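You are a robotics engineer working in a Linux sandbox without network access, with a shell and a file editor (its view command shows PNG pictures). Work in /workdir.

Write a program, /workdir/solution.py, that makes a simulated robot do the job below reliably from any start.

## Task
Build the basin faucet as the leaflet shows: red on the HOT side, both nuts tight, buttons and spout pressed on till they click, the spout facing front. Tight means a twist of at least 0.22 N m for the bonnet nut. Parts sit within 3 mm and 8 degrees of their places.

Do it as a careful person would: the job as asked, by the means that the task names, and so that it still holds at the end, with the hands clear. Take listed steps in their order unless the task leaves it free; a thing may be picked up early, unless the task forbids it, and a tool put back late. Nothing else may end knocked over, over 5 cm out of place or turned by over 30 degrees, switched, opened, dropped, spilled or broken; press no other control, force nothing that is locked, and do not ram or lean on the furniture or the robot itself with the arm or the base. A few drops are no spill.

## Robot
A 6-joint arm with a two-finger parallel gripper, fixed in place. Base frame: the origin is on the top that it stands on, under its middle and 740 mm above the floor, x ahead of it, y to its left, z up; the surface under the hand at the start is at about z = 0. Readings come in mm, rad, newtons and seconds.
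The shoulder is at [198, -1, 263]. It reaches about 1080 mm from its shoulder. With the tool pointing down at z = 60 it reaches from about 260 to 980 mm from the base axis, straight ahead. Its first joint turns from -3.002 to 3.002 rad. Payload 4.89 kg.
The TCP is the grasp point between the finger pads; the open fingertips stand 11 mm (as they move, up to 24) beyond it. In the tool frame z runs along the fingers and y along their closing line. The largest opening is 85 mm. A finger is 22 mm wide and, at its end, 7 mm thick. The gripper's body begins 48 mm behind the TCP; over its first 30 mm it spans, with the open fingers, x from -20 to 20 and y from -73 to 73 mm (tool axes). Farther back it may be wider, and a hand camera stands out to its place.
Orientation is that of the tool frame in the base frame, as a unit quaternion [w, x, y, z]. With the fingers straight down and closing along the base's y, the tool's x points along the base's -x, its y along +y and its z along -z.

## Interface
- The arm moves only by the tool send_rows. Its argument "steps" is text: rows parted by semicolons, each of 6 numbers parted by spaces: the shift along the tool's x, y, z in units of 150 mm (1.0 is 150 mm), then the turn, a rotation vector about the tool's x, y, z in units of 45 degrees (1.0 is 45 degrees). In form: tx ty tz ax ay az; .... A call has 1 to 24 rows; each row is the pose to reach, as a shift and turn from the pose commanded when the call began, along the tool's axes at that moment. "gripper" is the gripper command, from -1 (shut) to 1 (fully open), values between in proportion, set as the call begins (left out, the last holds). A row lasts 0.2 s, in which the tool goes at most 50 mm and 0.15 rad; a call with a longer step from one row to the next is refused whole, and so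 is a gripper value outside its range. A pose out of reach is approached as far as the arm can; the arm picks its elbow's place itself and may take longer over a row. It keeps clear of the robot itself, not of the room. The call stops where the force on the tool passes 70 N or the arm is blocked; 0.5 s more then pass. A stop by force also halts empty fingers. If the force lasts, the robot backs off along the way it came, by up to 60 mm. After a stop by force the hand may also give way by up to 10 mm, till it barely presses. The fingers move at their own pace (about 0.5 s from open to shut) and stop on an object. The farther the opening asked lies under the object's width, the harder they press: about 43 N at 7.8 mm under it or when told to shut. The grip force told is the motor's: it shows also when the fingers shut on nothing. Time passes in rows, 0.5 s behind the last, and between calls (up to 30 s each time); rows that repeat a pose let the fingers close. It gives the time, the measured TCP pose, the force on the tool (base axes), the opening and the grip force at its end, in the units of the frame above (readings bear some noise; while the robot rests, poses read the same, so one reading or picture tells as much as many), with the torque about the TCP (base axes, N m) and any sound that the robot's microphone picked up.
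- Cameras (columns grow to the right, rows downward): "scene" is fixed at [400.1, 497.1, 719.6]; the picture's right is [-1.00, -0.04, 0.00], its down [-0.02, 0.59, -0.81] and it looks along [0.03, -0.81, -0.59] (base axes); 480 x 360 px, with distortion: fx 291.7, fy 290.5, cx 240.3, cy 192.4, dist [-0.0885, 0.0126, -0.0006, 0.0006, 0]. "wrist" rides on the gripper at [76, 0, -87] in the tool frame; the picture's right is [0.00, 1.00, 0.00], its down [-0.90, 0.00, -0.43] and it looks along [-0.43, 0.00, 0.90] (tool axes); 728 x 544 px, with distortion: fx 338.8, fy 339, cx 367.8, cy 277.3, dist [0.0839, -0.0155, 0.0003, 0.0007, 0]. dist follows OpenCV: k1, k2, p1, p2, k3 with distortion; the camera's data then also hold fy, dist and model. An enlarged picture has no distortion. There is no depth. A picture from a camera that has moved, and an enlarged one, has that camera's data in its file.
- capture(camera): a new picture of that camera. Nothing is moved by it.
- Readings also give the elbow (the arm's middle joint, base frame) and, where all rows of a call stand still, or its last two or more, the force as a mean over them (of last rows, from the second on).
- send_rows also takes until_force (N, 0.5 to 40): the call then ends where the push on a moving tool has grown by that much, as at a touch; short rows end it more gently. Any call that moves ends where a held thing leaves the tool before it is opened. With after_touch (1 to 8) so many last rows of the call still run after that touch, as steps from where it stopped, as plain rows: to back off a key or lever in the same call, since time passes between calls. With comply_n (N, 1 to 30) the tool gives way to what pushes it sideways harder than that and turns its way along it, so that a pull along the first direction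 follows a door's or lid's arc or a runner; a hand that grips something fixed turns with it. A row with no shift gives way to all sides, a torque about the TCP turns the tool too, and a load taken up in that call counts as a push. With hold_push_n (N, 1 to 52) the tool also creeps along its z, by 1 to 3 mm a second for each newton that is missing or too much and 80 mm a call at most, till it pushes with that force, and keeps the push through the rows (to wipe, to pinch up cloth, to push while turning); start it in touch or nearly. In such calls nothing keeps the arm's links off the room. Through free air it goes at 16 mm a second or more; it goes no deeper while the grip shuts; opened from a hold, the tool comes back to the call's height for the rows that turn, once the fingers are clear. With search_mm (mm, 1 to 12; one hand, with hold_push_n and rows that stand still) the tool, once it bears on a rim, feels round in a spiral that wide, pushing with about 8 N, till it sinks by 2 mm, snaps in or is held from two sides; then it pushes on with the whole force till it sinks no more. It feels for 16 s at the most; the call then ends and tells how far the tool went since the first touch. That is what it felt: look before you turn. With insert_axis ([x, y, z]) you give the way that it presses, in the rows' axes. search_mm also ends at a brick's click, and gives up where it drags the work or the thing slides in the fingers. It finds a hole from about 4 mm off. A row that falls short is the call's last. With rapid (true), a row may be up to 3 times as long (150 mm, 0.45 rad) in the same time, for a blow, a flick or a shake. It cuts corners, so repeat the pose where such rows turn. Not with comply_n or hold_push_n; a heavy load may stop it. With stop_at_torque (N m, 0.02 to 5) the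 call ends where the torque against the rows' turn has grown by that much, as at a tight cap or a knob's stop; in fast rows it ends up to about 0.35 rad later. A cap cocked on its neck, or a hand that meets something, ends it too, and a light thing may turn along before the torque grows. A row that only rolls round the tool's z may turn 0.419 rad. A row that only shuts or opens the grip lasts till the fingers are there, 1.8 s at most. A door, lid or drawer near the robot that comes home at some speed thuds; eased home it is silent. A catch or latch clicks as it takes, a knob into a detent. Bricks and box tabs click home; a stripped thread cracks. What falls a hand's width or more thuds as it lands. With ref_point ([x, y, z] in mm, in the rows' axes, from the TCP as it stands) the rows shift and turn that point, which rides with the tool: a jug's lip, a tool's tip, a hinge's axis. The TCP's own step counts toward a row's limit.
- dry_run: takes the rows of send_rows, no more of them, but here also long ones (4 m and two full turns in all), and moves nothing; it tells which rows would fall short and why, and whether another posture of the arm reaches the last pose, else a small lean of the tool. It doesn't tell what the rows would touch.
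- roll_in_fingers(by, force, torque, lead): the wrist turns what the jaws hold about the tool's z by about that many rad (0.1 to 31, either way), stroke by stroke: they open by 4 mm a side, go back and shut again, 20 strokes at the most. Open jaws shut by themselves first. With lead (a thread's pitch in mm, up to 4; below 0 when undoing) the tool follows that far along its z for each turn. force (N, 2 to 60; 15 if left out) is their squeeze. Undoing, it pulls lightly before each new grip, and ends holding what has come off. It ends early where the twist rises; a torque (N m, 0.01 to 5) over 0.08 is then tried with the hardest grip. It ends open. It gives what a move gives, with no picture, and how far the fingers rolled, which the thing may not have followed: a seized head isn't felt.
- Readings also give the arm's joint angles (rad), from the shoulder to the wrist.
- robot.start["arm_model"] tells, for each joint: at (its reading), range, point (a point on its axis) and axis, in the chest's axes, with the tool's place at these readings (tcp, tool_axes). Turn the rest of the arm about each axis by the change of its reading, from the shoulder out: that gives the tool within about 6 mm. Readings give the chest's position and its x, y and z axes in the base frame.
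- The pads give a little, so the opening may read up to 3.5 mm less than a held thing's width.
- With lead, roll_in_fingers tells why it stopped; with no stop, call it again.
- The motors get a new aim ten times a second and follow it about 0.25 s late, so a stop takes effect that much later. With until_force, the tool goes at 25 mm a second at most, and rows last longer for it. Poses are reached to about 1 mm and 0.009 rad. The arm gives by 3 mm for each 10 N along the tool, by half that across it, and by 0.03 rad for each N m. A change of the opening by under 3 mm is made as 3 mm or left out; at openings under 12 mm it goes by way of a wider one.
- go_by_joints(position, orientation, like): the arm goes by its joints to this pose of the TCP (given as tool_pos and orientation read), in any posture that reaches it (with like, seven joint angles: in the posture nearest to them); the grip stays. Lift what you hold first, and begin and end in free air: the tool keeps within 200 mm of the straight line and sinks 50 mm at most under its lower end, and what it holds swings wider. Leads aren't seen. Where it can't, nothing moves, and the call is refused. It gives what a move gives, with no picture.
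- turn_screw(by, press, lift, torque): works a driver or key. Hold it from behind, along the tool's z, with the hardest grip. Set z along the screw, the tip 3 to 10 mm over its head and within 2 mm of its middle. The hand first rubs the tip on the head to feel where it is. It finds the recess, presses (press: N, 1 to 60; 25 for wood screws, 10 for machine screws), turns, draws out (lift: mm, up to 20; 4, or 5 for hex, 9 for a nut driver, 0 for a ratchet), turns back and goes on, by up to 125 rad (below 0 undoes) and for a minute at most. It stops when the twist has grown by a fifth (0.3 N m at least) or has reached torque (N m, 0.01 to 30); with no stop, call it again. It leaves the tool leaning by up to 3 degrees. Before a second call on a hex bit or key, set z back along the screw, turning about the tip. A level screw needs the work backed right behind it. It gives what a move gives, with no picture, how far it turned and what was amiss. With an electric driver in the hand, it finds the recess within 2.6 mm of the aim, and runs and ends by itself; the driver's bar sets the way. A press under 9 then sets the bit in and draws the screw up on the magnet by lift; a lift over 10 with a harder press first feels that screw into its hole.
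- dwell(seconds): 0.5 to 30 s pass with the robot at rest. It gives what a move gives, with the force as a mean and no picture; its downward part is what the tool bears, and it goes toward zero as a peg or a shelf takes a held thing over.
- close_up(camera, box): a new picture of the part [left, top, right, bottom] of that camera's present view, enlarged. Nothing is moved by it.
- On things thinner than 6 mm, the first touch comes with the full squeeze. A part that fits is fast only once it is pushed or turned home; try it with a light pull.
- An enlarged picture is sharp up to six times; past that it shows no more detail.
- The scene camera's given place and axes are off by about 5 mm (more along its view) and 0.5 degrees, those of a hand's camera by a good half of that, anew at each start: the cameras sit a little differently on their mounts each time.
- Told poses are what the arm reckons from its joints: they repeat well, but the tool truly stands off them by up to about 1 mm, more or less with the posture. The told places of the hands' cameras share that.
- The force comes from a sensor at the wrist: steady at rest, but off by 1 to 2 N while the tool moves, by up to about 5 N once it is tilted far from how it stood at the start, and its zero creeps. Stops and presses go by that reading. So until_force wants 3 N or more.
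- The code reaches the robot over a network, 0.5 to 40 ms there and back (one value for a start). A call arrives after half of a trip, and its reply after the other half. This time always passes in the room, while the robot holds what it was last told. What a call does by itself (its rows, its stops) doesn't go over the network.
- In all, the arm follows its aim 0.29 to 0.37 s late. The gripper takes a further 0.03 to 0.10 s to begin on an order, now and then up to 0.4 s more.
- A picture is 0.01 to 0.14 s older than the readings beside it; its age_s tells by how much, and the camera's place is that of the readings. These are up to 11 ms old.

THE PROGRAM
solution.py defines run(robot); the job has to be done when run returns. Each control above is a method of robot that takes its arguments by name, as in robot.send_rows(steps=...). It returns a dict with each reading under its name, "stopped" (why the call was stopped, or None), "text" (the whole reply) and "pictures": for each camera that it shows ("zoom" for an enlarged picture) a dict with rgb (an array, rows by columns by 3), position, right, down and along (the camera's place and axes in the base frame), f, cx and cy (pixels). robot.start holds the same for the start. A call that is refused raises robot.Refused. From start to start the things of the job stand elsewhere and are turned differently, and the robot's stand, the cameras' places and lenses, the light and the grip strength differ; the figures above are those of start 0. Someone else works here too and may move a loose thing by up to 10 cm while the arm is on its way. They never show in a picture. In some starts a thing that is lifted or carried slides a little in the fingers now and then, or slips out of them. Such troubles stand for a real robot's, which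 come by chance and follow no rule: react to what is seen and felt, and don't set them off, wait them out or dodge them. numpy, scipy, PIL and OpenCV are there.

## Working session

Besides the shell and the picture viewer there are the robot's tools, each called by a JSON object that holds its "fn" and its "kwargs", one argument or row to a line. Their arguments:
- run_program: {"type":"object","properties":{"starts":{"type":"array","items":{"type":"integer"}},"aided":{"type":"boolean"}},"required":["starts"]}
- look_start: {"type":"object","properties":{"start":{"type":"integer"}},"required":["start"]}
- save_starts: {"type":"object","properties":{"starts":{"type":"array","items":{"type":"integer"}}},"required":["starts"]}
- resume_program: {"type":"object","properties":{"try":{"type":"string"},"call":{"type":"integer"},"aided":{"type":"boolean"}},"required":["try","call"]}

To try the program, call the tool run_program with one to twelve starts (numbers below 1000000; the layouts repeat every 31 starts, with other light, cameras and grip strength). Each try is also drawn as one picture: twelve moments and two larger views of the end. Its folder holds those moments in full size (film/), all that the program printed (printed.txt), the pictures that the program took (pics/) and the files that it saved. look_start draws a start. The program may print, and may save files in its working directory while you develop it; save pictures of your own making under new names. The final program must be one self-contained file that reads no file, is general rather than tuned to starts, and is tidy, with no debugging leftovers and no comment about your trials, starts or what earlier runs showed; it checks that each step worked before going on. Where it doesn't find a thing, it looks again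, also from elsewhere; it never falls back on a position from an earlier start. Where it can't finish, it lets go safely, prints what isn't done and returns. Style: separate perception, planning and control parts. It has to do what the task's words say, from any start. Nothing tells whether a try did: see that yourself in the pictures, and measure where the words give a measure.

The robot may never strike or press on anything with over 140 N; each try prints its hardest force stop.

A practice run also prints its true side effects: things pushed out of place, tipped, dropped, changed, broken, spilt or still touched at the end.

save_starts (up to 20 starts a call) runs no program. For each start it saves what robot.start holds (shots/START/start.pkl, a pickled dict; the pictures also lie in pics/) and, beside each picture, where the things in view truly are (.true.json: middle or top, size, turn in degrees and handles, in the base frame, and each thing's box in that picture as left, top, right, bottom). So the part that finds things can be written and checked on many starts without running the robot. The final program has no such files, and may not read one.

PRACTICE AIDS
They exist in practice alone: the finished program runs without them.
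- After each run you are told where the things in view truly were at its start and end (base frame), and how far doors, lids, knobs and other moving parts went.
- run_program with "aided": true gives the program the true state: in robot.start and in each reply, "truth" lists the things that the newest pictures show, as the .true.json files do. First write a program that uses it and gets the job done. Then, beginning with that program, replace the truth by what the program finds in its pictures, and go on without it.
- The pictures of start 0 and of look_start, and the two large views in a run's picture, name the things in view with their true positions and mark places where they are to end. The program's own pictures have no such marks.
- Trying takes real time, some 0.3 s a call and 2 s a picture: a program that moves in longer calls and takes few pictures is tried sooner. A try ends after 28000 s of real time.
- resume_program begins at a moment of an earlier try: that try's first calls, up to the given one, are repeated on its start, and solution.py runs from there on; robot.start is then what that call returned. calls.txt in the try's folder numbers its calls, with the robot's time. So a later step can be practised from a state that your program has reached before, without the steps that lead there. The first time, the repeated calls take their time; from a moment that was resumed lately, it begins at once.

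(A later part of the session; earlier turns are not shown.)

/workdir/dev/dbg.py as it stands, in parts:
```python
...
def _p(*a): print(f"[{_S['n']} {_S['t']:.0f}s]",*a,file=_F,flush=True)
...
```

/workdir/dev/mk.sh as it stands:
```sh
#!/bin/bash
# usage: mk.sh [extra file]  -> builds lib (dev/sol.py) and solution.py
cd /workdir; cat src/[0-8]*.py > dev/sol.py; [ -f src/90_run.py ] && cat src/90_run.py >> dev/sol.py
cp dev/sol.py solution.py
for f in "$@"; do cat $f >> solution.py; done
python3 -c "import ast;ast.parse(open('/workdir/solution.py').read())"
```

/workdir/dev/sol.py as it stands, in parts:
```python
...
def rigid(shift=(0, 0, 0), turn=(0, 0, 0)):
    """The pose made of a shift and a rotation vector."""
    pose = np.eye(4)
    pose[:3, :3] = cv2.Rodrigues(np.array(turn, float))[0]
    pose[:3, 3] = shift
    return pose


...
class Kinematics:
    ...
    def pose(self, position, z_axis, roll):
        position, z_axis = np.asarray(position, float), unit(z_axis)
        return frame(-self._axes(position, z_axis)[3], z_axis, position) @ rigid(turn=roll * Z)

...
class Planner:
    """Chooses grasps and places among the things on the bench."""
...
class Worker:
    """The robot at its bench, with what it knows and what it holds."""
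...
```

```bash
cd /workdir; cat src/80_skills.py src/90_run.py
```

```text
# =====================================================================================================================
# Control: looking, taking and fitting
# =====================================================================================================================

HIGH = 360.0  # above everything on the bench
CALIBRATION_POSES = ((0, HIGH, 0.0), (0, 230, 0.0), (0, 230, 2.1), (0, 230, -2.1), (90, 300, -1.0))  # x, z, roll
SURVEY_SPOTS = ((250, -170), (-250, -170), (-250, 130), (250, 130))
SEARCH_SPOTS = ((0, 120), (-300, 280), (-430, 30), (-300, -100), (0, -80), (300, -100), (430, 30), (300, 280))
SEAL_GRIP = 22.8
TIGHT_TWIST, LEAST_TWIST = 0.3, 0.25  # N m
ATTEMPTS = 12
MOST_PRESS = 50.0
MOST_RISE, MOST_SKEW, MOST_LEAN = 3.2, 0.07, 0.062
CLICKS, SNAP_FITS = ("snap", "click"), ("red button", "blue button", "spout")


class Worker:
    """The robot at its bench, with what it knows and what it holds."""

    def __init__(self, robot):
        self.arm = Arm(robot)
        self.camera = Camera(robot, self.arm)
        self.kinematics = self.arm.kinematics
        self.bench, self.grasp = None, None
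        self.failed_grasps, self.been_to_seat, self.doubted = 0, False, np.eye(4)

    def planner(self, without=None):
        return Planner(self.bench, self.kinematics, self.arm.aim, without)

    def move(self, poses, opening=None):
        if not self.arm.follow(poses, opening):
            raise Setback(f"the arm stopped on its way ({self.arm.stopped})")

    def route_to(self, tool, opening=None):
        return self.planner().space.route(self.arm.aim, tool, max(round(self.arm.opening), opening or 0),
                                          self.grasp and self.grasp.load)

    def travel(self, tool, opening=None):
        self.move(self.route_to(tool, opening), opening)

    def look_from(self, tool, opening=None):
        """Goes to a viewpoint, or as near to it as the arm gets."""
        self.arm.follow(self.route_to(tool, opening), opening)

    def go_straight(self, tool, step=30.0):
        self.move(paced([self.arm.aim, tool], step, 0.12))

    def rise_clear(self):
        self.arm.line(self.kinematics.within_reach(shifted(self.arm.aim, (HIGH - self.arm.aim[2, 3]) * Z)))

    # ----- Looking -----------------------------------------------------------------------------------------------

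    def find_bench(self):
        """Finds the faucet's body and calibrates the hand camera on it."""
        arm, kinematics = self.arm, self.kinematics
        guesses = [pose[:3, 3] for pose in body_guesses([self.camera.scene])]
        start = heading(arm.pose[:3, 3] - kinematics.shoulder)
        ring = [kinematics.shoulder + 550 * level(start + swing) for swing in np.arange(0.4, 2.5, 0.5)]
        self.rise_clear()
        for place in guesses + ring:
            over = pointing_down((*place[:2], HIGH), heading(place - kinematics.shoulder))
            arm.follow(kinematics.sweep(arm.aim, kinematics.within_reach(over)), MOST_OPENING)
            body = find_body(self.camera.wide(), place)
            if body is not None and self.calibrate(body):
                return
        raise Setback("the faucet's body wasn't found")

    def calibrate(self, body):
        tools, views = [], []
        for x, z, roll in CALIBRATION_POSES:
            tool = self.kinematics.within_reach(self.kinematics.pose(carry(body, (x, 0, z)), -Z, roll))
            self.arm.follow(self.kinematics.sweep(self.arm.aim, tool))
            tools.append(self.arm.pose)
            views.append(self.camera.zoom(carry(body, 60 * Z), 90))
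        self.rise_clear()
        error, mount, body = adjust_camera(views, body)
        if error > 0.35:
            return False
        self.camera.mount, self.bench = mount, Bench(body)
        self.arm.adopt_offset(reading_offset(tools, views))
        return True

    def look_down(self, spot, facing, height=HIGH):
        """A wide view from above a spot, which like the heading is given in the body's frame."""
        tool = self.bench.body @ pointing_down((*spot, height), facing)
        self.look_from(self.kinematics.within_reach(tool), MOST_OPENING)
        return self.camera.wide()

    def survey(self):
        """Maps the bench."""
        bench, views = self.bench, []
        side = np.sign(carry(inverse(bench.body), self.arm.pose[:3, 3])[0]) or 1
        for facing in (np.pi / 2, np.pi / 4, 3 * np.pi / 4):
            views += [self.look_down((side * x, y), facing) for x, y in SURVEY_SPOTS]
            bench.leaflet = find_leaflet(views, bench.body)
            bench.update_rack(views, bench.body[:3, 3], 560)
            if bench.leaflet is not None and bench.rack is not None:
                break
        for view in views:
            bench.update(view, view.eye, 520)

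    def search(self, kind, near):
        """Looks for a part round a place, then all over the table, then on the faucet's body and on the rack."""
        bench = self.bench
        for tool in self.planner().viewpoints(Part("nut", rigid(near * [1, 1, 0])), 260)[:3]:
            self.look_from(tool, MOST_OPENING)
            bench.update(self.camera.wide(), near, 330)
            if bench.candidates(kind):
                return
        for facing, (x, y) in product((np.pi / 2, -np.pi / 2), SEARCH_SPOTS):
            view = self.look_down((x, y - 40 * np.sin(facing)), facing, 320)
            if kind in RACKED:
                bench.update_rack([view], view.eye, 350)
            bench.update(view, view.eye, 450)
            if bench.candidates(kind):
                return
        for stand in (pose for pose in (bench.body, bench.rack) if pose is not None):
            for tool in self.planner().viewpoints(Part("nut", stand), 230)[:4]:
                self.look_from(tool, MOST_OPENING)
                bench.update_tops(self.camera.zoom(carry(stand, 30 * Z), 125), kind, stand[:3, 3])
            if bench.candidates(kind):
                return
        bench.passed_over.clear()
        if not bench.candidates(kind):
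            raise Setback(f"no {kind} was found")

    def close_view(self, part):
        return self.camera.zoom(part.middle, part.shape.radius + 12)

    def sight(self, expected):
        """Goes over a loose part and measures it; None if it isn't there."""
        bench, kind = self.bench, expected.kind
        first, *others = self.planner(expected).viewpoints(expected, 75 if expected in bench.racked() else 125)[:3]
        self.look_from(first, 60)
        wide = self.camera.wide()
        if expected in bench.racked():
            bench.update_rack([wide], expected.middle, 300)
        bench.update(wide, expected.middle, 220)
        part = min(bench.candidates(kind), key=lambda other: gap(other.pose, expected.pose), default=None)
        if part is None or gap(part.pose, expected.pose) > 50:
            return None
        views = [self.close_view(part)]
        seen = (way_up if part.lies_flat else pinpoint)(views[0], part)
        if kind in (*RACKED, "seal") or seen.lean > 0.1 or seen.score < 0.7 or self.failed_grasps:
            for tool in others:
                self.look_from(tool)
                views.append(self.close_view(part))
            fits = [fit_freely(views, way) for way in ([seen] if part.lies_flat else part.both_ways())]
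            seen = max(fits, key=lambda fit: fit.score + 0.025 * fit.pose[:3, 2] @ expected.pose[:3, 2])
            if seen.score < 0.38 and others and kind not in RACKED:
                propped = fit_propped(views, seen)
                seen = propped if propped.score > 0.45 and bench.fitted_at(propped) is None else seen
        if seen.score < (0.55 if seen.is_lying_chrome else 0.25):
            bench.forget(part)
            return None
        part.pose = seen.pose
        return part

    def find(self, kind):
        near = self.arm.pose[:3, 3]
        for _ in range(6):
            if not self.bench.candidates(kind):
                self.search(kind, near)
            expected = self.bench.candidates(kind)[0]
            part, near = self.sight(expected), expected.middle
            if part is not None:
                return part
        raise Setback(f"no {kind} was seen clearly")

    def views_of_seat(self, seat, most_rise):
        """Close views of a seat and of so much above it from one side after another, first from where the hand is."""
        pose, planner = seat.poses(self.bench.body, most_rise / 2)[0], self.planner()
        expected, here = Part(seat.kind, pose), self.arm.pose
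        tools = planner.viewpoints(expected, 60)[:4]
        if gap(here, pose) < 30 and planner.space.hidden(expected, carry(here, CAMERA_AT)) < 0.4:
            tools = [None] + [tool for tool in tools if angle_between(tool[:3, 0], here[:3, 0]) > 0.5]
        for tool in tools:
            if tool is not None:
                self.look_from(tool, 60)
            yield self.camera.zoom(expected.middle, expected.shape.radius + most_rise / 2 + 8)

    def inspect(self, seat, most_rise=8):
        """The part that stands on a seat or up to so far above it, if there is one. Unless it is clearly down, it is
        looked at from more sides, and the slender rod is felt for."""
        stances, views = seat.stances(self.bench.body), []
        for view in self.views_of_seat(seat, most_rise):
            views.append(view)
            part = (rod_in_guide(views, stances[0], most_rise) if seat.kind == "rod"
                    else part_on_axis(views, seat.kind, stances, most_rise))
            if part.score > 0.45 and self.is_down(part, seat) and (len(views) > 2 or seat.kind != "rod"):
                return part
        if seat.kind == "rod":
            return self.feel_for(part, seat)
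        return part if part.score > 0.3 else None

    def feel_for(self, part, seat):
        """The part at the height at which the shut fingertips meet its top, if they do. They keep off the spout."""
        body, down = self.bench.body, shifted(part.pose, -self.rise(part, seat) * Z)
        x, y, z = carry(inverse(body) @ down, part.shape.top * Z)
        tool = self.reach_down(carry(body, (x, max(y, seat.at[1] - 1), z)), 0, 35)
        self.arm.line(shifted(tool, -5 * Z), 2.5, until_force=5)
        rise = self.arm.pose[2, 3] - tool[2, 3]
        self.go_straight(shifted(tool, 45 * Z), 10)
        return replace(part, pose=shifted(down, rise * Z)) if -MOST_RISE < rise < seat.mouth + 3 else None

    def rise(self, part, seat):
        return carry(inverse(self.bench.body), part.pose[:3, 3])[2] - seat.at[2]

    def is_down(self, part, seat):
        """Whether a part is as far down as it goes before it is screwed or pressed on."""
        return part is not None and self.rise(part, seat) < MOST_RISE + (0 if seat.kind == "seal" else seat.rest)

    def is_home(self, part, seat):
        return part is not None and self.rise(part, seat) < MOST_RISE

    # ----- Taking and carrying -----------------------------------------------------------------------------------

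    def take(self, part, seat):
        """Grips a part and lifts it. Each failure brings another grasp to the fore, and several another part."""
        arm, grasps = self.arm, self.planner(part).grasps(part, seat)
        first = self.failed_grasps % max(1, len(grasps))
        self.failed_grasps += 1
        if self.failed_grasps > 3:
            self.bench.passed_over.append(part)
        for grasp in grasps[first:] + grasps[:first]:
            tool = grasp.tool_for(part.pose)
            way = self.route_to(standoff(tool, part), grasp.opening)
            if arm.can_follow([*way, tool]):
                break
        else:
            part.score /= 2
            if part in self.bench.loose and part not in self.bench.racked():
                self.drag_clear(part)
            raise Setback(f"there was no room to take the {part.kind}")
        self.move(way, grasp.opening)
        seen = self.last_look(part)
        tool = grasp.tool_for(seen.pose)
        outer = standoff(tool, seen)
        self.go_straight(outer)
        if not arm.line(tool, 5, until_force=6) and separation(arm.pose, tool) > 2.5:
            self.go_straight(outer)
            raise Setback(f"the fingers met something on their way to the {part.kind}")
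        width = arm.pinch(SEAL_GRIP) if part.kind == "seal" else arm.grip(0)
        if abs(width + 0.5 - grasp.width) > 3.5:
            arm.grip(grasp.opening)
            self.go_straight(outer)
            raise Setback(f"the fingers closed to {width:.0f} mm and missed the {part.kind}")
        self.bench.forget(part)
        self.bench.passed_over.clear()
        self.grasp = replace(grasp, load=Part(part.kind, inverse(arm.pose) @ seen.pose), closed_to=width)
        self.failed_grasps = 0
        if not seen.is_lying_chrome:
            self.check_load(3.5)
        lifted = shifted(arm.aim, 32 * (seen.pose[:3, 2] if seen.lean < 0.2 else Z))
        self.go_straight(outer if depth_under_plate(seen) else lifted, 12)

    def last_look(self, part):
        """The part as it is seen from just before it. If that look fails twice at one place, the earlier ones count."""
        seen = pinpoint(self.close_view(part), part)
        if seen.score > 0.25 and gap(seen.pose, part.pose) < 4:
            return seen
        if gap(self.doubted, part.pose) < 3:
            return part
        self.doubted = part.pose
        raise Setback(f"the {part.kind} is no longer where it was")

    def drag_clear(self, part):
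        """Draws a hemmed-in part a little way towards the open with the shut fingertips."""
        arm = self.arm
        tool, way = self.planner(part).drag(part)
        self.travel(shifted(tool, 30 * Z), 0)
        if not arm.line(shifted(tool, -6 * Z), 2.5, until_force=4) and gap(arm.pose, tool) < 4:
            arm.push([shifted(arm.aim, reach * way) for reach in np.linspace(0, DRAG, 16)], 5)
        self.go_straight(shifted(arm.aim, 50 * Z), 10)

    def held(self):
        return Part(self.grasp.load.kind, self.arm.pose @ self.grasp.load.pose)

    def check_load(self, leeway=1.8):
        """Looks how the held part sits in the hand and tells whether that is as before. A part that has slid will be
        set down and taken anew, but for one that can't stand on the table."""
        grasp, expected, tool, opening = self.grasp, self.held(), self.arm.pose, self.arm.opening
        view, tall = self.close_view(expected), expected.kind in RACKED
        seen, slid = fit_in_hand(view, expected, tool), fit_slipped(view, expected, tool)
        if opening < 1.5 or expected.kind == "seal" and max(seen.score, slid.score) < 0.2:
            self.grasp = None
            raise Setback(f"the {expected.kind} slipped out of the fingers")
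        if expected.kind == "rod":  # its shaft is easily mistaken, and a slide along it is felt at the seat
            seen = slid = seen if seen.score > 0.7 else expected
        steady = (abs(opening - grasp.closed_to) < 0.9 and seen.score > 0.33
                  and np.linalg.norm(seen.middle - expected.middle) < leeway + tall
                  and (slid.score < seen.score + 0.25 or np.linalg.norm(slid.middle - expected.middle) < 4))
        if not steady:
            grasp.can_fit, grasp.closed_to = tall and slid.score > 0.4, opening
            seen = slid if slid.score > 0.4 else Part(seen.kind, shifted(expected.pose, -SAG / 2 * Z))
        grasp.load = Part(seen.kind, inverse(tool) @ seen.pose)
        return steady

    def bring(self, seat):
        """Carries the held part to over its seat, or over a free spot if it has to be taken anew."""
        near = self.held().middle
        for _ in range(4):
            placing = self.planner().placing(self.grasp, seat, near)
            if placing is None:
                break
            hover = shifted(placing.pose, (seat.hover - placing.pose[2, 3] if placing.on_seat else 30) * Z)
            self.been_to_seat |= placing.on_seat
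            self.travel(self.grasp.tool_for(hover))
            if not placing.on_seat or self.check_load():
                self.go_straight(self.grasp.tool_for(hover))
                return placing
            self.go_straight(shifted(self.arm.aim, SAG * Z))
        raise Setback(f"no way was found to set the {seat.kind} down")

    def set_down(self, placing):
        """Lowers the held part onto the table and lets go of it."""
        self.lower(placing.pose, 4, SAG)
        self.bench.loose.append(Part(self.release(placing.opening).kind, placing.pose, LEAST_SCORE))

    # ----- Fitting -----------------------------------------------------------------------------------------------

    def height_over(self, pose):
        return self.held().pose[2, 3] - pose[2, 3]

    def lower(self, pose, push, beyond=3.5):
        """Lowers the held part to a pose and a little beyond, or till it bears with this force."""
        self.arm.shift(-(self.height_over(pose) + beyond) * Z, 4, until_force=push)

    def insert(self, seat, pose):
        """Lowers the held part onto its seat, feeling for the way in where it catches."""
        arm, slack = self.arm, max(2.5, 0.7 * seat.mouth - 1)
        if seat.kind == "seal":
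            return self.lower(pose, 12, 0)
        self.lower(pose, 5)
        for reach in (0, 2, 3, 4):
            if abs(arm.opening - self.grasp.closed_to) > 1.5:
                raise Setback(f"the {seat.kind} slid in the fingers")
            height = self.height_over(pose)
            if height < 2.5 or reach and height < slack or arm.heard(*CLICKS):
                return
            if reach and seat.kind in RACKED and height > seat.mouth + 4:
                self.allow_for_sag(height - seat.mouth)
                raise Setback(f"the {seat.kind} hangs {height - seat.mouth:.0f} mm lower than it was taken")
            if reach:
                arm.push([arm.aim] * 3, 12, search_mm=reach)
            self.lower(pose, 12 if reach else 7)
        if self.height_over(pose) > slack:
            self.grasp.can_fit = seat.kind == "spout"
            raise Setback(f"the {seat.kind} stuck {self.height_over(pose):.0f} mm above its seat")

    def allow_for_sag(self, sag):
        """Takes in that the held part has been felt to hang so much lower than it was thought to."""
        held = self.held()
        self.grasp.load = Part(held.kind, inverse(self.arm.pose) @ shifted(held.pose, -sag * Z))

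    def lean_rod(self, pose):
        """Feels for both sides of the rod's guide, and sets the rod against one of them, where it stays upright
        instead of tipping across."""
        arm = self.arm
        off_axis = (carry(self.held().pose, KNOB.middle) - pose[:3, 3]) * [1, 1, 0]
        self.go_straight(shifted(arm.aim, 3 * Z - off_axis))
        middle, sideways, idle = arm.aim, arm.aim[:3, 1], arm.force
        for side in (-1, 1):
            self.go_straight(shifted(middle, 5.5 * side * sideways))
            if side * (idle - arm.force) @ sideways < 1.8:
                self.grasp.can_fit = False
                raise Setback("the rod missed its guide")
        self.go_straight(shifted(middle, 4 * sideways))
        arm.shift(-6 * Z, 3, until_force=5)

    def press(self, travel):
        """Pushes down, harder each time, till something clicks."""
        deepest = self.arm.aim[2, 3] - travel
        for push in (12, 20, 30, 40):
            if not self.arm.heard(*CLICKS):
                self.arm.shift((deepest - 0.4 * push - self.arm.aim[2, 3]) * Z, 2.5, until_force=push)
        if not self.arm.heard(*CLICKS):
            self.arm.push([self.arm.aim] * 15, MOST_PRESS)

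    def release(self, opening):
        part, self.grasp = self.held(), None
        self.arm.grip(opening)
        self.go_straight(standoff(self.arm.aim, part))
        return part

    def reach_down(self, point, opening, height, without=None):
        """Brings the fingertips to so high over a point and returns the pose that has them at it."""
        tool = self.planner(without).fingertips_at(point, opening)[0]
        self.travel(shifted(tool, height * Z), opening)
        return tool

    def press_button(self, button):
        """Presses a button home with the tips of the shut fingers."""
        tool = self.reach_down(carry(button.pose, (button.shape.top + 5) * Z), 0, 15, button)
        self.go_straight(tool)
        self.press(10)
        self.go_straight(shifted(tool, 25 * Z))

    def rub_seal_on(self):
        """Circles the shut fingertips on the spigot's end, which works a seal that has caught there over it."""
        arm = self.arm
        tool = self.reach_down(carry(self.bench.body, (*SPIGOT_AT, SPIGOT_TOP + 2)), 0, 25)
        arm.line(tool, 2.5, until_force=5)
        middle = arm.aim
        arm.push([shifted(middle, 3 * level(step * np.pi / 4)) for step in range(22)] + [middle] * 2, 10)
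        self.go_straight(shifted(tool, 35 * Z), 10)

    def push_seal_down(self, seat):
        """Runs the fingertips down both sides of the spigot."""
        tool = self.reach_down(carry(self.bench.body, seat.at + SHAPES["seal"].top * Z), 19, 35)
        self.arm.line(tool, 3, until_force=8)
        self.go_straight(shifted(tool, 45 * Z), 10)

    def tighten(self, nut):
        """Runs a nut down its thread stroke by stroke and pulls it tight."""
        arm, (band,) = self.arm, BANDS["nut"]
        middle, opening = carry(nut.pose, band.spot), band.width + 11
        start, stroke = self.planner(nut).stroke(middle, fingertip(band.width) - band.depth, opening)
        turned, twist, whole_way = 0.0, 0.0, 2 * np.pi * THREAD_LENGTH / THREAD_PITCH
        self.travel(shifted(start, 45 * Z), opening)
        arm.line(start, 5, until_force=6)
        while twist < LEAST_TWIST and turned < 2 * whole_way:
            arm.swing(middle, -swung(start, arm.aim))
            self.go_straight(shifted(start, -THREAD_LENGTH * min(1, turned / whole_way) * Z))
            idle = arm.twist_about(middle)
            if abs(arm.grip(band.width - 3) + 0.5 - band.width) > 2:
                arm.grip(opening)
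                break
            ran_freely = arm.swing(middle, stroke - 0.15, stop_at_torque=0.15)
            if not ran_freely or turned > whole_way:
                twist = self.pull_tight(middle, stroke + 0.05 - swung(start, arm.aim), idle)
            turned += max(0.3, swung(start, arm.aim))
            arm.grip(opening)
        self.go_straight(shifted(arm.aim, 60 * Z))
        if twist < LEAST_TWIST:
            raise Setback("the nut didn't come tight")

    def pull_tight(self, middle, most_angle, idle):
        """Turns the nut in small steps with a firm grip and returns its twist, beyond the sensor's idle reading. It
        gives up where the fingers slip, or where the nut runs freely for longer than a stop can have undone it."""
        arm, start, twists = self.arm, self.arm.aim, [0.0]
        arm.grip(0)
        while twists[-1] < TIGHT_TWIST and swung(start, arm.aim) < most_angle:
            arm.swing(middle, 0.01 if twists[-1] > 0.12 else 0.02)
            twists.append(arm.twist_about(middle) - idle)
            if len(twists) > (9 if twists[-1] > 0.12 else 25) and max(twists[-4:]) < max(twists[:-4]) + 0.02:
                break
        return twists[-1]

    def skew(self, part):
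        """How far a fitted handle or the spout is turned from the way that the leaflet shows."""
        turn = heading(part.pose[:3, 0]) - heading(self.bench.body[:3, 0]) - FRONT
        return wrap(turn, np.pi / 2 if part.kind == "handle" else 2 * np.pi)

    def is_askew(self, part):
        return part is not None and part.kind in ("handle", "spout") and abs(self.skew(part)) > MOST_SKEW

    def needs_refitting(self, part):
        """Whether the rod has tipped across its guide, or the spout is loose or turned: it doesn't swivel."""
        if part.kind == "rod":
            return part.score > 0.45 and part.lean > MOST_LEAN
        return part.kind == "spout" and (self.is_askew(part) or not self.arm.heard(*CLICKS))

    def square_up(self, handle):
        """Turns a fitted handle till its arms are square to the body."""
        arm, grasps = self.arm, self.planner(self.bench.fitted_at(handle)).ways_to_take(handle, 0.0)
        if not grasps:
            raise Setback("there is no room to turn the handle")
        tool = grasps[0].tool_for(handle.pose)
        self.travel(shifted(tool, 50 * Z), grasps[0].opening)
        arm.line(tool, 5, until_force=6)
        arm.grip(grasps[0].width - 3)
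        arm.swing(handle.middle, self.skew(handle), stop_at_torque=0.3)
        arm.grip(grasps[0].opening)
        self.go_straight(shifted(arm.aim, 50 * Z))

    def put_on(self, seat, part):
        """Takes a part to its seat, by way of the table if it has to be gripped anew."""
        for _ in range(6):
            if self.grasp is None:
                self.take(part or self.find(seat.kind), seat)
            placing, part = self.bring(seat), None
            if placing.on_seat:
                break
            self.set_down(placing)
        else:
            raise Setback(f"the {seat.kind} couldn't be taken in a way to fit it")
        self.insert(seat, placing.pose)
        if seat.kind == "spout":
            self.press(22)
        elif seat.kind == "rod":
            self.lean_rod(placing.pose)
        self.release(placing.opening)

    def make_fast(self, seat):
        """Sees to it that the part on a seat is home, square, and tight or clicked in."""
        part = self.inspect(seat)
        if seat.kind == "seal":
            for remedy in (self.rub_seal_on, partial(self.push_seal_down, seat)) * 2:
                if not self.is_home(part, seat):
                    remedy()
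                    part = self.inspect(seat)
        for _ in range(3):
            if part is not None and self.needs_refitting(part):
                self.put_on(seat, part)
                part = self.inspect(seat)
        if not self.is_down(part, seat):
            raise Setback(f"the {seat.kind} isn't down on its seat")
        if seat.kind == "nut":
            self.tighten(part)
            part = self.inspect(seat)
        elif "button" in seat.kind and not self.arm.heard(*CLICKS):
            self.press_button(part)
            part = self.inspect(seat)
        elif seat.kind == "handle" and self.is_askew(part):
            self.square_up(part)
            part = self.inspect(seat)
        if not self.is_home(part, seat) or self.is_askew(part):
            raise Setback(f"the {seat.kind} isn't home")
        if seat.kind in SNAP_FITS and not self.arm.heard(*CLICKS):
            raise Setback(f"the {seat.kind} didn't click")

    def build_in(self, seat):
        """Does one step of the leaflet. After a setback it goes on from what it then finds."""
        self.arm.sounds.clear()
        self.failed_grasps, self.been_to_seat = 0, False
        for attempt in range(ATTEMPTS):
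            try:
                if attempt:
                    self.recover()
                there = self.inspect(seat, 30) if self.been_to_seat and self.grasp is None else None
                if not self.is_down(there, seat) and (there is None or seat.kind != "seal"):
                    self.put_on(seat, there)
                self.make_fast(seat)
                self.bench.fitted.append(Part(seat.kind, seat.poses(self.bench.body)[0]))
                return
            except (Setback, self.arm.robot.Refused) as setback:
                print(f"{seat.name}: {setback}")
        raise Setback(f"the {seat.name} failed {ATTEMPTS} times")

    def recover(self):
        """Gets the hand clear after a setback, and finds out whether it still holds its part."""
        arm = self.arm
        if arm.opening < 1.5 or "left the tool" in (arm.stopped or ""):
            self.grasp = None
        arm.line(self.kinematics.within_reach(shifted(arm.aim, 40 * Z)), 10)
        if self.grasp is not None:
            self.check_load()

    def check_handles(self):
        """Squares up any handle that the later work has turned."""
        for seat in LEAFLET_STEPS:
            part = self.inspect(seat) if seat.kind == "handle" else None
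            if self.is_askew(part):
                self.square_up(part)

    def let_go(self):
        """Sets down what the hand still holds and takes the hand clear of the work."""
        self.recover()
        placing = self.grasp and self.planner().on_table(self.grasp, self.held().middle)
        if placing:
            self.travel(self.grasp.tool_for(shifted(placing.pose, 30 * Z)))
            self.set_down(placing)
        self.rise_clear()


# =====================================================================================================================
# The job
# =====================================================================================================================


def run(robot):
    worker, to_do = Worker(robot), list(LEAFLET_STEPS)
    try:
        worker.find_bench()
        worker.survey()
        while to_do:
            worker.build_in(to_do[0])
            to_do.pop(0)
        worker.check_handles()
    except (Setback, robot.Refused) as trouble:
        print(f"Giving up: {trouble}.")
    try:
        worker.let_go()
    except (Setback, robot.Refused) as trouble:
        print(f"The hand couldn't be taken clear: {trouble}.")
    print("Not done: " + ", ".join(seat.name for seat in to_do) + "." if to_do else "The faucet is built.")
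```

```bash
cd /workdir; cat dev/dbg.py; echo ------; cat dev/x_fault.py; echo -----; cat dev/x_resume.py; echo ----; cat dev/tr.sh; ls runs | tail -12
```

```text
# ---------------- development trace ----------------
import pickle as _pk, time as _time, traceback as _tb
np.set_printoptions(suppress=True, linewidth=220, precision=2)
_LOG=[]; _F=open('trace.txt','w'); _S={'t':0,'n':0,'w':None,'truth':[]}
def _p(*a): print(f"[{_S['n']} {_S['t']:.0f}s]",*a,file=_F,flush=True)
def _b(p):
    w=_S['w']
    return (carry(inverse(w.bench.body),p) if w and w.bench else np.array(p)).round(1)
def _d(x):
    if isinstance(x,Part): return f"{x.kind}@{_b(x.pose[:3,3])} lean{np.degrees(x.lean):.1f} q{x.score:.2f}"
    if isinstance(x,Grasp): return f"Grasp(c{x.cost:.1f} o{x.opening:.0f} w{x.width} fit{int(x.can_fit)} tilt{np.degrees(np.pi-x.load.lean):.0f} {x.load.pose[:3,3]})"
    if isinstance(x,Placing): return f"Placing(c{x.cost:.1f} o{x.opening:.0f} seat{int(x.on_seat)} {_b(x.pose[:3,3])})"
    if isinstance(x,Seat): return x.name
    if isinstance(x,(list,tuple)): return '['+', '.join(map(_d,x[:3]))+']'
    if isinstance(x,(float,np.floating)): return f"{x:.2f}"
    if isinstance(x,np.ndarray): return str(x.round(2)) if x.size<7 else ''
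    return '' if isinstance(x,(View,Worker,Planner,Bench,Shape)) else str(x)
def _wrap(owner,name,args=True,keep=False):
    f=owner[name] if isinstance(owner,dict) else getattr(owner,name)
    def g(*a,**k):
        t=_time.process_time(); r=f(*a,**k); t=_time.process_time()-t
        _p(name,' '.join(s for s in map(_d,a) if s) if args else '','->',_d(r),f'({t:.1f}s)' if t>1.5 else '')
        return r
    if isinstance(owner,dict): owner[name]=g
    else: setattr(owner,name,g)
for _n in ('pinpoint','fit_freely','fit_in_hand','fit_slipped','part_on_axis','part_on_rack','reading_offset'): _wrap(globals(),_n,False)
_wrap(Planner,'grasps'); _wrap(Planner,'stroke'); _wrap(Worker,'bring'); _wrap(Worker,'check_load'); _wrap(Worker,'rub_seal_on'); _wrap(Worker,'square_up'); _wrap(Worker,'skew'); _wrap(Worker,'set_down'); _wrap(Worker,'pull_tight'); _wrap(Worker,'search'); _wrap(Worker,'build_in'); _wrap(Worker,'inspect'); _wrap(Arm,'pinch'); _wrap(Worker,'push_seal_down'); _wrap(Worker,'drag_clear'); _wrap(Planner,'drag'); _wrap(globals(),'fit_propped',False)
_up=Bench.update
def _update(self,view,middle,radius):
    _up(self,view,middle,radius); _p('bench',', '.join(f"{p.kind[:7]}{_b(p.middle)[:2].round().astype(int)}{p.score:.2f}"+(f" L{np.degrees(p.lean):.0f}" if p.lean>0.1 else '') for p in self.loose if np.linalg.norm((p.middle-middle)[:2])<radius))
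Bench.update=_update
_ut=Bench.update_tops
def _updt(self,view,kind,m):
    _ut(self,view,kind,m); _p('tops',_d(self.candidates(kind)))
Bench.update_tops=_updt
_ac=adjust_camera
def adjust_camera(v,b):
    r=_ac(v,b); _p('calib',round(r[0],3),r[1][:3,3],turn_of(r[1])*1000,r[2][:3,3],turn_of(r[2])*1000); return r
_si=Setback.__init__
def _sinit(self,*a): _si(self,*a); _p('SETBACK',*a)
Setback.__init__=_sinit
_wi=Worker.__init__
def _winit(self,r): _S['w']=self; _wi(self,r)
Worker.__init__=_winit
class _Robot:
    def __init__(s,r): s.r=r; s.start=r.start; s.Refused=r.Refused
    def __getattr__(s,name):
        f=getattr(s.r,name)
        def g(**k):
            r=f(**k); _S['n']+=1; _S['t']=r.get('time',_S['t']); w=_S['w']
            if r.get('truth'): _S['truth']=r['truth']
            if name in('capture','close_up'):
                pic=r['pictures']['wrist' if name=='capture' else 'zoom']
                _LOG.append(dict(n=_S['n'],pic={k:v for k,v in pic.items() if k!='rgb'},jpg=cv2.imencode('.png',pic['rgb'])[1],tool=w.arm.pose,opening=w.arm.opening,mount=w.camera.mount,table=w.camera.table_colour,truth=r.get('truth'),load=w.grasp and (w.grasp.load.kind,w.grasp.load.pose),
                    bench=w.bench and dict(body=w.bench.body,rack=w.bench.rack,leaflet=w.bench.leaflet,loose=[(p.kind,p.pose,p.score) for p in w.bench.loose],fitted=[(p.kind,p.pose) for p in w.bench.fitted])))
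                if w.bench and r.get('truth'):
                    near=[t for t in r['truth'] if np.hypot(*(np.array(t['centre'])-w.arm.pose[:3,3])[:2])<25]
                    if near: _p('   truth',[(t['name'][-6:],tuple(_b(t['centre'])[:2].tolist()),t['foot_top_z'][0],t['tilt'],t['yaw']) for t in near[-3:]])
                    odd=[t for t in r['truth'] if name=='capture' and t['tilt']>5 and t['name']!='leaflet']
                    if odd: _p('   odd',[(t['name'][-6:],tuple(_b(t['centre'])[:2].tolist()),t['foot_top_z'],t['tilt'],t['yaw']) for t in odd])
            elif name=='dry_run':
                if r.get('would fall short'): _p('  dry',r['would fall short'][-140:])
            else:
                o={a:b for a,b in k.items() if a not in('steps','insert_axis')}
                extra=[l for l in r['text'].split('\n') if l.split(':')[0] not in ('time','tool_pos','orientation','wrist_force','moment','width','gripper_force','joint angles','elbow','chest position','chest axes','mean force',"joints allow a turn about the tool's z of")]
                extra=' | '.join(extra).replace("the force on the tool changed by as much as was asked; the commanded pose now lies on the row's line, as far along as the tool got",'touch')
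                n=k.get('steps','').count(';')+1
                if extra or set(o)-{'gripper'} or n<=2:
                    _p('  ',name[:4],n,{a:round(b,2) for a,b in o.items()} or '',_b(np.array(r['tool_pos'])+w.arm.offset),'j6',r['joint angles'][6],'F',r['wrist_force'],'Mz',r['moment'][2],'w',r['width'],'g',r['gripper_force'],extra[:260])
            return r
        return g
_run=run
def run(robot):
    try: _run(_Robot(robot))
    except Exception: _p(_tb.format_exc()); print(_tb.format_exc()[-500:])
    finally: _pk.dump(_LOG,open('log.pkl','wb')); _F.close()
------

# ---- fault injection: FAULTS = {step index: [faults]}
import random as _rnd
_PLAN={'cur':[]}
_mv=Worker.travel
def _travel(self,tool,opening=None):
    arm=self.arm
    if self.grasp and _PLAN['cur'] and self.grasp.can_fit:
        f=_PLAN['cur'].pop(0)
        if f=='drop' or isinstance(f,tuple):
            way=self.route_to(tool,opening); k=max(2,int(len(way)*(f[0] if isinstance(f,tuple) else _R.uniform(0.15,0.85))))
            arm.rows(way[:min(k,24)],None)
            arm.rows(paced([arm.aim,way[min(min(k,24)+2,len(way)-1)]],30,0.13),self.grasp.closed_to+14)
            _p('INJECT drop',_b(self.held().pose[:3,3]))
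            arm.rows([arm.aim]*4); arm.grip(0); arm.stopped='the held thing left the tool'
            raise Setback('(injected)')
        if f:
            _p('INJECT slide',f)
            self.grasp.load=Part(self.grasp.load.kind,inverse(arm.pose)@shifted(self.held().pose,f*Z))
    _mv(self,tool,opening)
Worker.travel=_travel
def _run(robot):
    global _R
    _R=_rnd.Random(int(abs(robot.start['tool_pos'][0])*10)+SEED)
    w=Worker(robot); w.find_bench(); w.survey()
    for i,seat in enumerate(LEAFLET_STEPS):
        if i not in FAULTS: continue
        _PLAN['cur']=list(FAULTS[i])
        try: w.build_in(seat)
        except Setback as e:
            print('FAILED',e)
            break
    w.let_go()
-----

def _run(robot):
    """RUN, N (a picture call of that run), STEPS"""
    e=next(e for e in _pk.load(open(f'/workdir/runs/{RUN}/log.pkl','rb')) if e['n']==N)
    now={k:v for k,v in robot.start.items() if k not in('pictures','arm_model')}
    robot.start=_pk.load(open(f"/workdir/shots/{RUN.split('start')[1]}/start.pkl",'rb'))
    w=Worker(robot); arm=w.arm
    r=robot.dwell(seconds=0.5); arm.note(r); arm.aim=arm.pose; arm.adopt_offset(e['tool'][:3,3]-arm.pose[:3,3]); _p('offset',arm.offset)
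    w.camera.mount=e['mount']; w.camera.table_colour=e['table']
    b=e['bench']; B=w.bench=Bench(b['body']); B.rack=b['rack']; B.leaflet=b['leaflet']
    B.loose=[Part(*p) for p in b['loose']]; B.fitted=[Part(*p) for p in b['fitted']]
    try:
        for i in STEPS: (w.build_in if i>=0 else w.make_fast)(LEAFLET_STEPS[abs(i)])
    except Setback as e: print('FAILED',e)
    w.let_go()
----
#!/bin/bash
# tr.sh run from to [pattern]
awk -v a=$2 -v b=$3 '{n=substr($1,2)+0; if(n>=a&&n<=b)print}' /workdir/runs/$1/trace.txt | grep -E "${4:-.}" | sed -e "s/the commanded pose is now the measured one//; s/the torque grew by the amount asked/TORQUE/; s/'until_force'/uf/; s/'gripper'/g/; s/   */ /g" | cut -c1-${W:-210}
052_start192
052_start193
052_start194
052_start195
052_start196
052_start197
052_start198
054_start191
055_start191
056_start191
057_start191
058_start191
```

```bash
cd /workdir; cat src/00_head.py src/70_arm.py
```

```text
"""Builds the basin faucet as its leaflet shows. Lengths are in mm, angles in rad, forces in N."""
from dataclasses import dataclass, replace
from functools import cache, cached_property, partial
from itertools import product, takewhile

import cv2
import numpy as np
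from scipy.optimize import minimize
from scipy.spatial import KDTree
from scipy.spatial.distance import cdist
from scipy.spatial.transform import Rotation


class Setback(Exception):
    """A step didn't go as planned."""


# =====================================================================================================================
# Geometry: poses are 4 x 4 matrices
# =====================================================================================================================

X, Y, Z = np.eye(3)
ANY_SPIN = tuple(np.radians(np.arange(0, 360, 15)))
QUARTERS = tuple(np.radians([0, 90, 180, 270]))


def rigid(shift=(0, 0, 0), turn=(0, 0, 0)):
    """The pose made of a shift and a rotation vector."""
    pose = np.eye(4)
    pose[:3, :3] = cv2.Rodrigues(np.array(turn, float))[0]
    pose[:3, 3] = shift
    return pose


UPSIDE_DOWN = rigid(turn=np.pi * Y)


def frame(x_axis, z_axis, origin=(0, 0, 0)):
    """The pose with this z axis and an x axis as near as can be to the given one."""
    z = unit(z_axis)
    y = unit(np.cross(z, x_axis))
    pose = np.eye(4)
    pose[:3] = np.column_stack([np.cross(y, z), y, z, origin])
    return pose


def inverse(pose):
    back = np.eye(4)
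    back[:3, :3] = pose[:3, :3].T
    back[:3, 3] = -pose[:3, :3].T @ pose[:3, 3]
    return back


def carry(pose, points):
    return np.asarray(points, float) @ pose[:3, :3].T + pose[:3, 3]


def shifted(pose, shift):
    """The pose moved along the axes of its parent frame."""
    moved = pose.copy()
    moved[:3, 3] += shift
    return moved


def turn_of(pose):
    return Rotation.from_matrix(pose[:3, :3]).as_rotvec()


def blend(start, end, share):
    """The pose at this share of the straight way from start to end."""
    step = inverse(start) @ end
    return start @ rigid(share * step[:3, 3], share * turn_of(step))


def unit(vectors):
    vectors = np.asarray(vectors, float)
    return vectors / np.maximum(np.linalg.norm(vectors, axis=-1, keepdims=True), 1e-9)


def heading(vector):
    return np.arctan2(vector[1], vector[0])


def level(angle):
    return np.array([np.cos(angle), np.sin(angle), 0.0])


def wrap(angle, period=2 * np.pi):
    return (angle + period / 2) % period - period / 2


def angle_between(first, second):
    return float(np.arccos(np.clip(unit(first) @ unit(second), -1, 1)))


def swung(start, end):
    """How far a pose has turned clockwise round the vertical, going by its level y axis."""
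    return wrap(heading(start[:3, 1]) - heading(end[:3, 1]))


def gap(first, second):
    """Level distance between the origins of two poses."""
    return float(np.linalg.norm(first[:2, 3] - second[:2, 3]))


def separation(first, second):
    """How far two poses are apart, with a turn counted as its sweep at 100 mm."""
    step = inverse(first) @ second
    return float(np.linalg.norm(step[:3, 3]) + 100 * np.linalg.norm(cv2.Rodrigues(step[:3, :3])[0]))


def lattice(xs, ys, zs):
    return np.stack(np.meshgrid(xs, ys, zs, indexing="ij"), -1).reshape(-1, 3).astype(float)


def ramp(values, low, high):
    """0 at low, 1 at high, straight in between."""
    return np.clip((values - low) / (high - low), 0, 1)


# =====================================================================================================================
# Control: the arm, the gripper and the hand camera
# =====================================================================================================================

AIM_STEP, AIM_TURN = 1.0, 0.009
GIVE = np.array([0.15, 0.15, 0.3])  # mm for each N, along the tool's axes
USUAL_TABLE_COLOUR = np.array([-0.13, -0.26, 4.9])


class Arm:
    """Moves the tool and keeps the latest readings. Rows count from the commanded pose, which the arm follows in
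    steps of a millimetre and half a degree, so that pose is tracked beside the measured one."""

    def __init__(self, robot):
        self.robot = robot
        self.kinematics = Kinematics(robot.start)
        self.offset, self.sounds = np.zeros(3), []
        self.note(robot.start)
        self.aim = self.pose

    def note(self, reply):
        w, x, y, z = reply["orientation"]
        self.pose = rigid(reply["tool_pos"] + self.offset, Rotation.from_quat([x, y, z, w]).as_rotvec())
        self.opening, self.stopped = reply["width"], reply["stopped"]
        self.force, self.moment = np.array(reply["wrist_force"]), np.array(reply["moment"])
        self.listen(reply)

    def listen(self, reply):
        """Notes the sounds. The pop of a part that is pulled off cancels its click."""
        heard = [line for line in reply["text"].splitlines() if line.startswith("heard")]
        self.sounds = [] if any("pop" in line for line in heard) else self.sounds + heard

    def heard(self, *words):
        return any(word in sound for word in words for sound in self.sounds)

    def adopt_offset(self, offset):
        self.offset, self.pose, self.aim = offset, shifted(self.pose, offset), shifted(self.aim, offset)

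    def as_text(self, poses):
        rows, turn = [], np.zeros(3)
        for step in (inverse(self.aim) @ pose for pose in poses):
            turn = min((turn_of(step) + laps * 2 * np.pi * unit(turn_of(step)) for laps in (0, -1, 1)),
                       key=lambda option: np.linalg.norm(option - turn))
            rows.append(" ".join(f"{value:.6f}" for value in (*step[:3, 3] / 150, *turn / (np.pi / 4))))
        return "; ".join(rows)

    def rows(self, poses, opening=None, **options):
        """One call through these poses."""
        if opening is not None:
            options["gripper"] = float(np.clip(2 * opening / MOST_OPENING - 1, -1, 1))
        reply = self.robot.send_rows(steps=self.as_text(poses), **options)
        self.note(reply)
        if "on the row's line" in reply["text"]:
            self.aim = min(paced([self.aim, *poses], 0.2, 0.002), key=lambda pose: separation(pose, self.pose))
        elif self.stopped:
            self.aim = self.pose
        elif "hold_push_n" in options:
            self.aim = self.pose @ rigid(-GIVE * (self.force @ self.pose[:3, :3]))
        else:
            self.aim = poses[-1]
        if np.linalg.norm(self.force) < 4:
            self.stopped = self.stopped or ("fell short" if separation(self.aim, self.pose) > 8 else None)
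            self.correct_aim()

    def correct_aim(self):
        shift, turn = self.pose[:3, 3] - self.aim[:3, 3], turn_of(self.pose @ inverse(self.aim))
        shift -= np.clip(shift, -0.7 * AIM_STEP, 0.7 * AIM_STEP)
        turn -= np.clip(turn, -0.7 * AIM_TURN, 0.7 * AIM_TURN)
        self.aim = rigid(self.aim[:3, 3] + shift, turn) @ shifted(self.aim, -self.aim[:3, 3])

    def follow(self, poses, opening=None, **options):
        """Goes through the poses and comes to rest; tells whether nothing stopped it."""
        poses = [*poses, poses[-1]]
        for first in range(0, len(poses), 24):
            self.rows(poses[first:first + 24], opening, **options)
            if self.stopped:
                return False
        return True

    def line(self, end, step=35.0, **options):
        return self.follow(paced([self.aim, end], step, 0.12), **options)

    def shift(self, by, step=35.0, **options):
        return self.line(shifted(self.aim, by), step, **options)

    def swing(self, point, angle, **options):
        """Turns the tool clockwise round the vertical through a point."""
        straight = self.aim[2, 2] < -0.9995
        axis = self.aim if straight else frame(X, -Z, point)
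        angles = np.linspace(0, angle, 1 + max(1, int(np.ceil(abs(angle) / (0.35 if straight else 0.14)))))[1:]
        return self.follow([axis @ rigid(turn=step * Z) @ inverse(axis) @ self.aim for step in angles], **options)

    def push(self, poses, force, **options):
        """Goes through the poses while pushing straight down."""
        self.rows(poses, hold_push_n=force, insert_axis=[float(share) for share in -self.aim[2, :3]], **options)

    def twist_about(self, point):
        """The torque on the tool about the vertical through a point."""
        return float(self.moment[2] + np.cross(self.pose[:3, 3] - point, self.force)[2] / 1000)

    def grip(self, opening):
        self.rows([self.aim], opening)
        return self.opening

    def pinch(self, opening):
        """Closes on something soft to about this opening, which the fingers only hit from near by."""
        asked = opening
        for _ in range(4):
            self.grip(opening + 6)
            miss = self.grip(asked) - opening
            if abs(miss) < 0.7:
                break
            asked -= 0.7 * np.clip(miss, -1.5, 1.5)
        return self.opening

    def can_follow(self, poses):
        chosen = np.unique(np.linspace(0, len(poses) - 1, 24).round().astype(int))
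        return not self.robot.dry_run(steps=self.as_text([poses[index] for index in chosen])).get("would fall short")


class Camera:
    """Takes pictures with the hand camera, corrected for the way it truly sits on its mount."""

    def __init__(self, robot, arm):
        self.robot, self.arm, self.mount = robot, arm, np.eye(4)
        self.scene, self.lens = (View.of(robot.start["pictures"][name]) for name in ("scene", "wrist"))
        self.scene.learn_table_colour(USUAL_TABLE_COLOUR)
        self.table_colour = self.scene.table_colour
        self.on_tool = inverse(arm.pose) @ self.lens.pose

    def _view(self, reply, name):
        self.arm.listen(reply)
        view = View.of(reply["pictures"][name])
        view.pose = view.pose @ self.mount
        view.learn_table_colour(self.table_colour)
        return view

    def wide(self):
        view = self._view(self.robot.capture(camera="wrist"), "wrist")
        self.table_colour = view.table_colour
        self.mask_fingers(view, 2)
        return view

    def zoom(self, point, radius):
        """A close view of so many mm round a point."""
        lens = replace(self.lens, pose=self.arm.pose @ self.on_tool)
        size = np.array(lens.rgb.shape[1::-1])
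        half = np.minimum(max(1.1 * radius * lens.scale_at(point), 45) * size / size[1], size / 2)
        middle = np.clip(lens.project(point), half, size - half)
        box = [float(edge) for edge in (*(middle - half), *(middle + half))]
        view = self._view(self.robot.close_up(camera="wrist", box=box), "zoom")
        self.mask_fingers(view, 0.5)
        return view

    def mask_fingers(self, view, margin):
        for box in hand_boxes(round(self.arm.opening))[:FINGER_BOXES]:
            view.cover(carry(self.arm.pose, box_corners(box)), margin)
```

```bash
cd /workdir; cat > /tmp/f.py <<'EOF'

SEED=0; FAULTS={10:[],11:[],12:[]}
_E={'on':True}
_pl=Planner.placing
def _plc(self,g,s,n):
    p=_pl(self,g,s,n)
    if p and p.on_seat and s.kind=='spout' and _E['on']:
        if 'a' not in _E: _E['a']=_R.choice([0.1,-0.12,0.2,-0.3,0.6,-0.9]); _p('INJECT heading',_E['a'])
        p.pose=p.pose@rigid(turn=_E['a']*Z)
    return p
Planner.placing=_plc
_pr=Worker.press
def _prs(self,t):
    _pr(self,t); _E['on']=False
Worker.press=_prs
EOF
dev/mk.sh dev/dbg.py /tmp/f.py dev/x_fault.py
```

```text
(no output)
```

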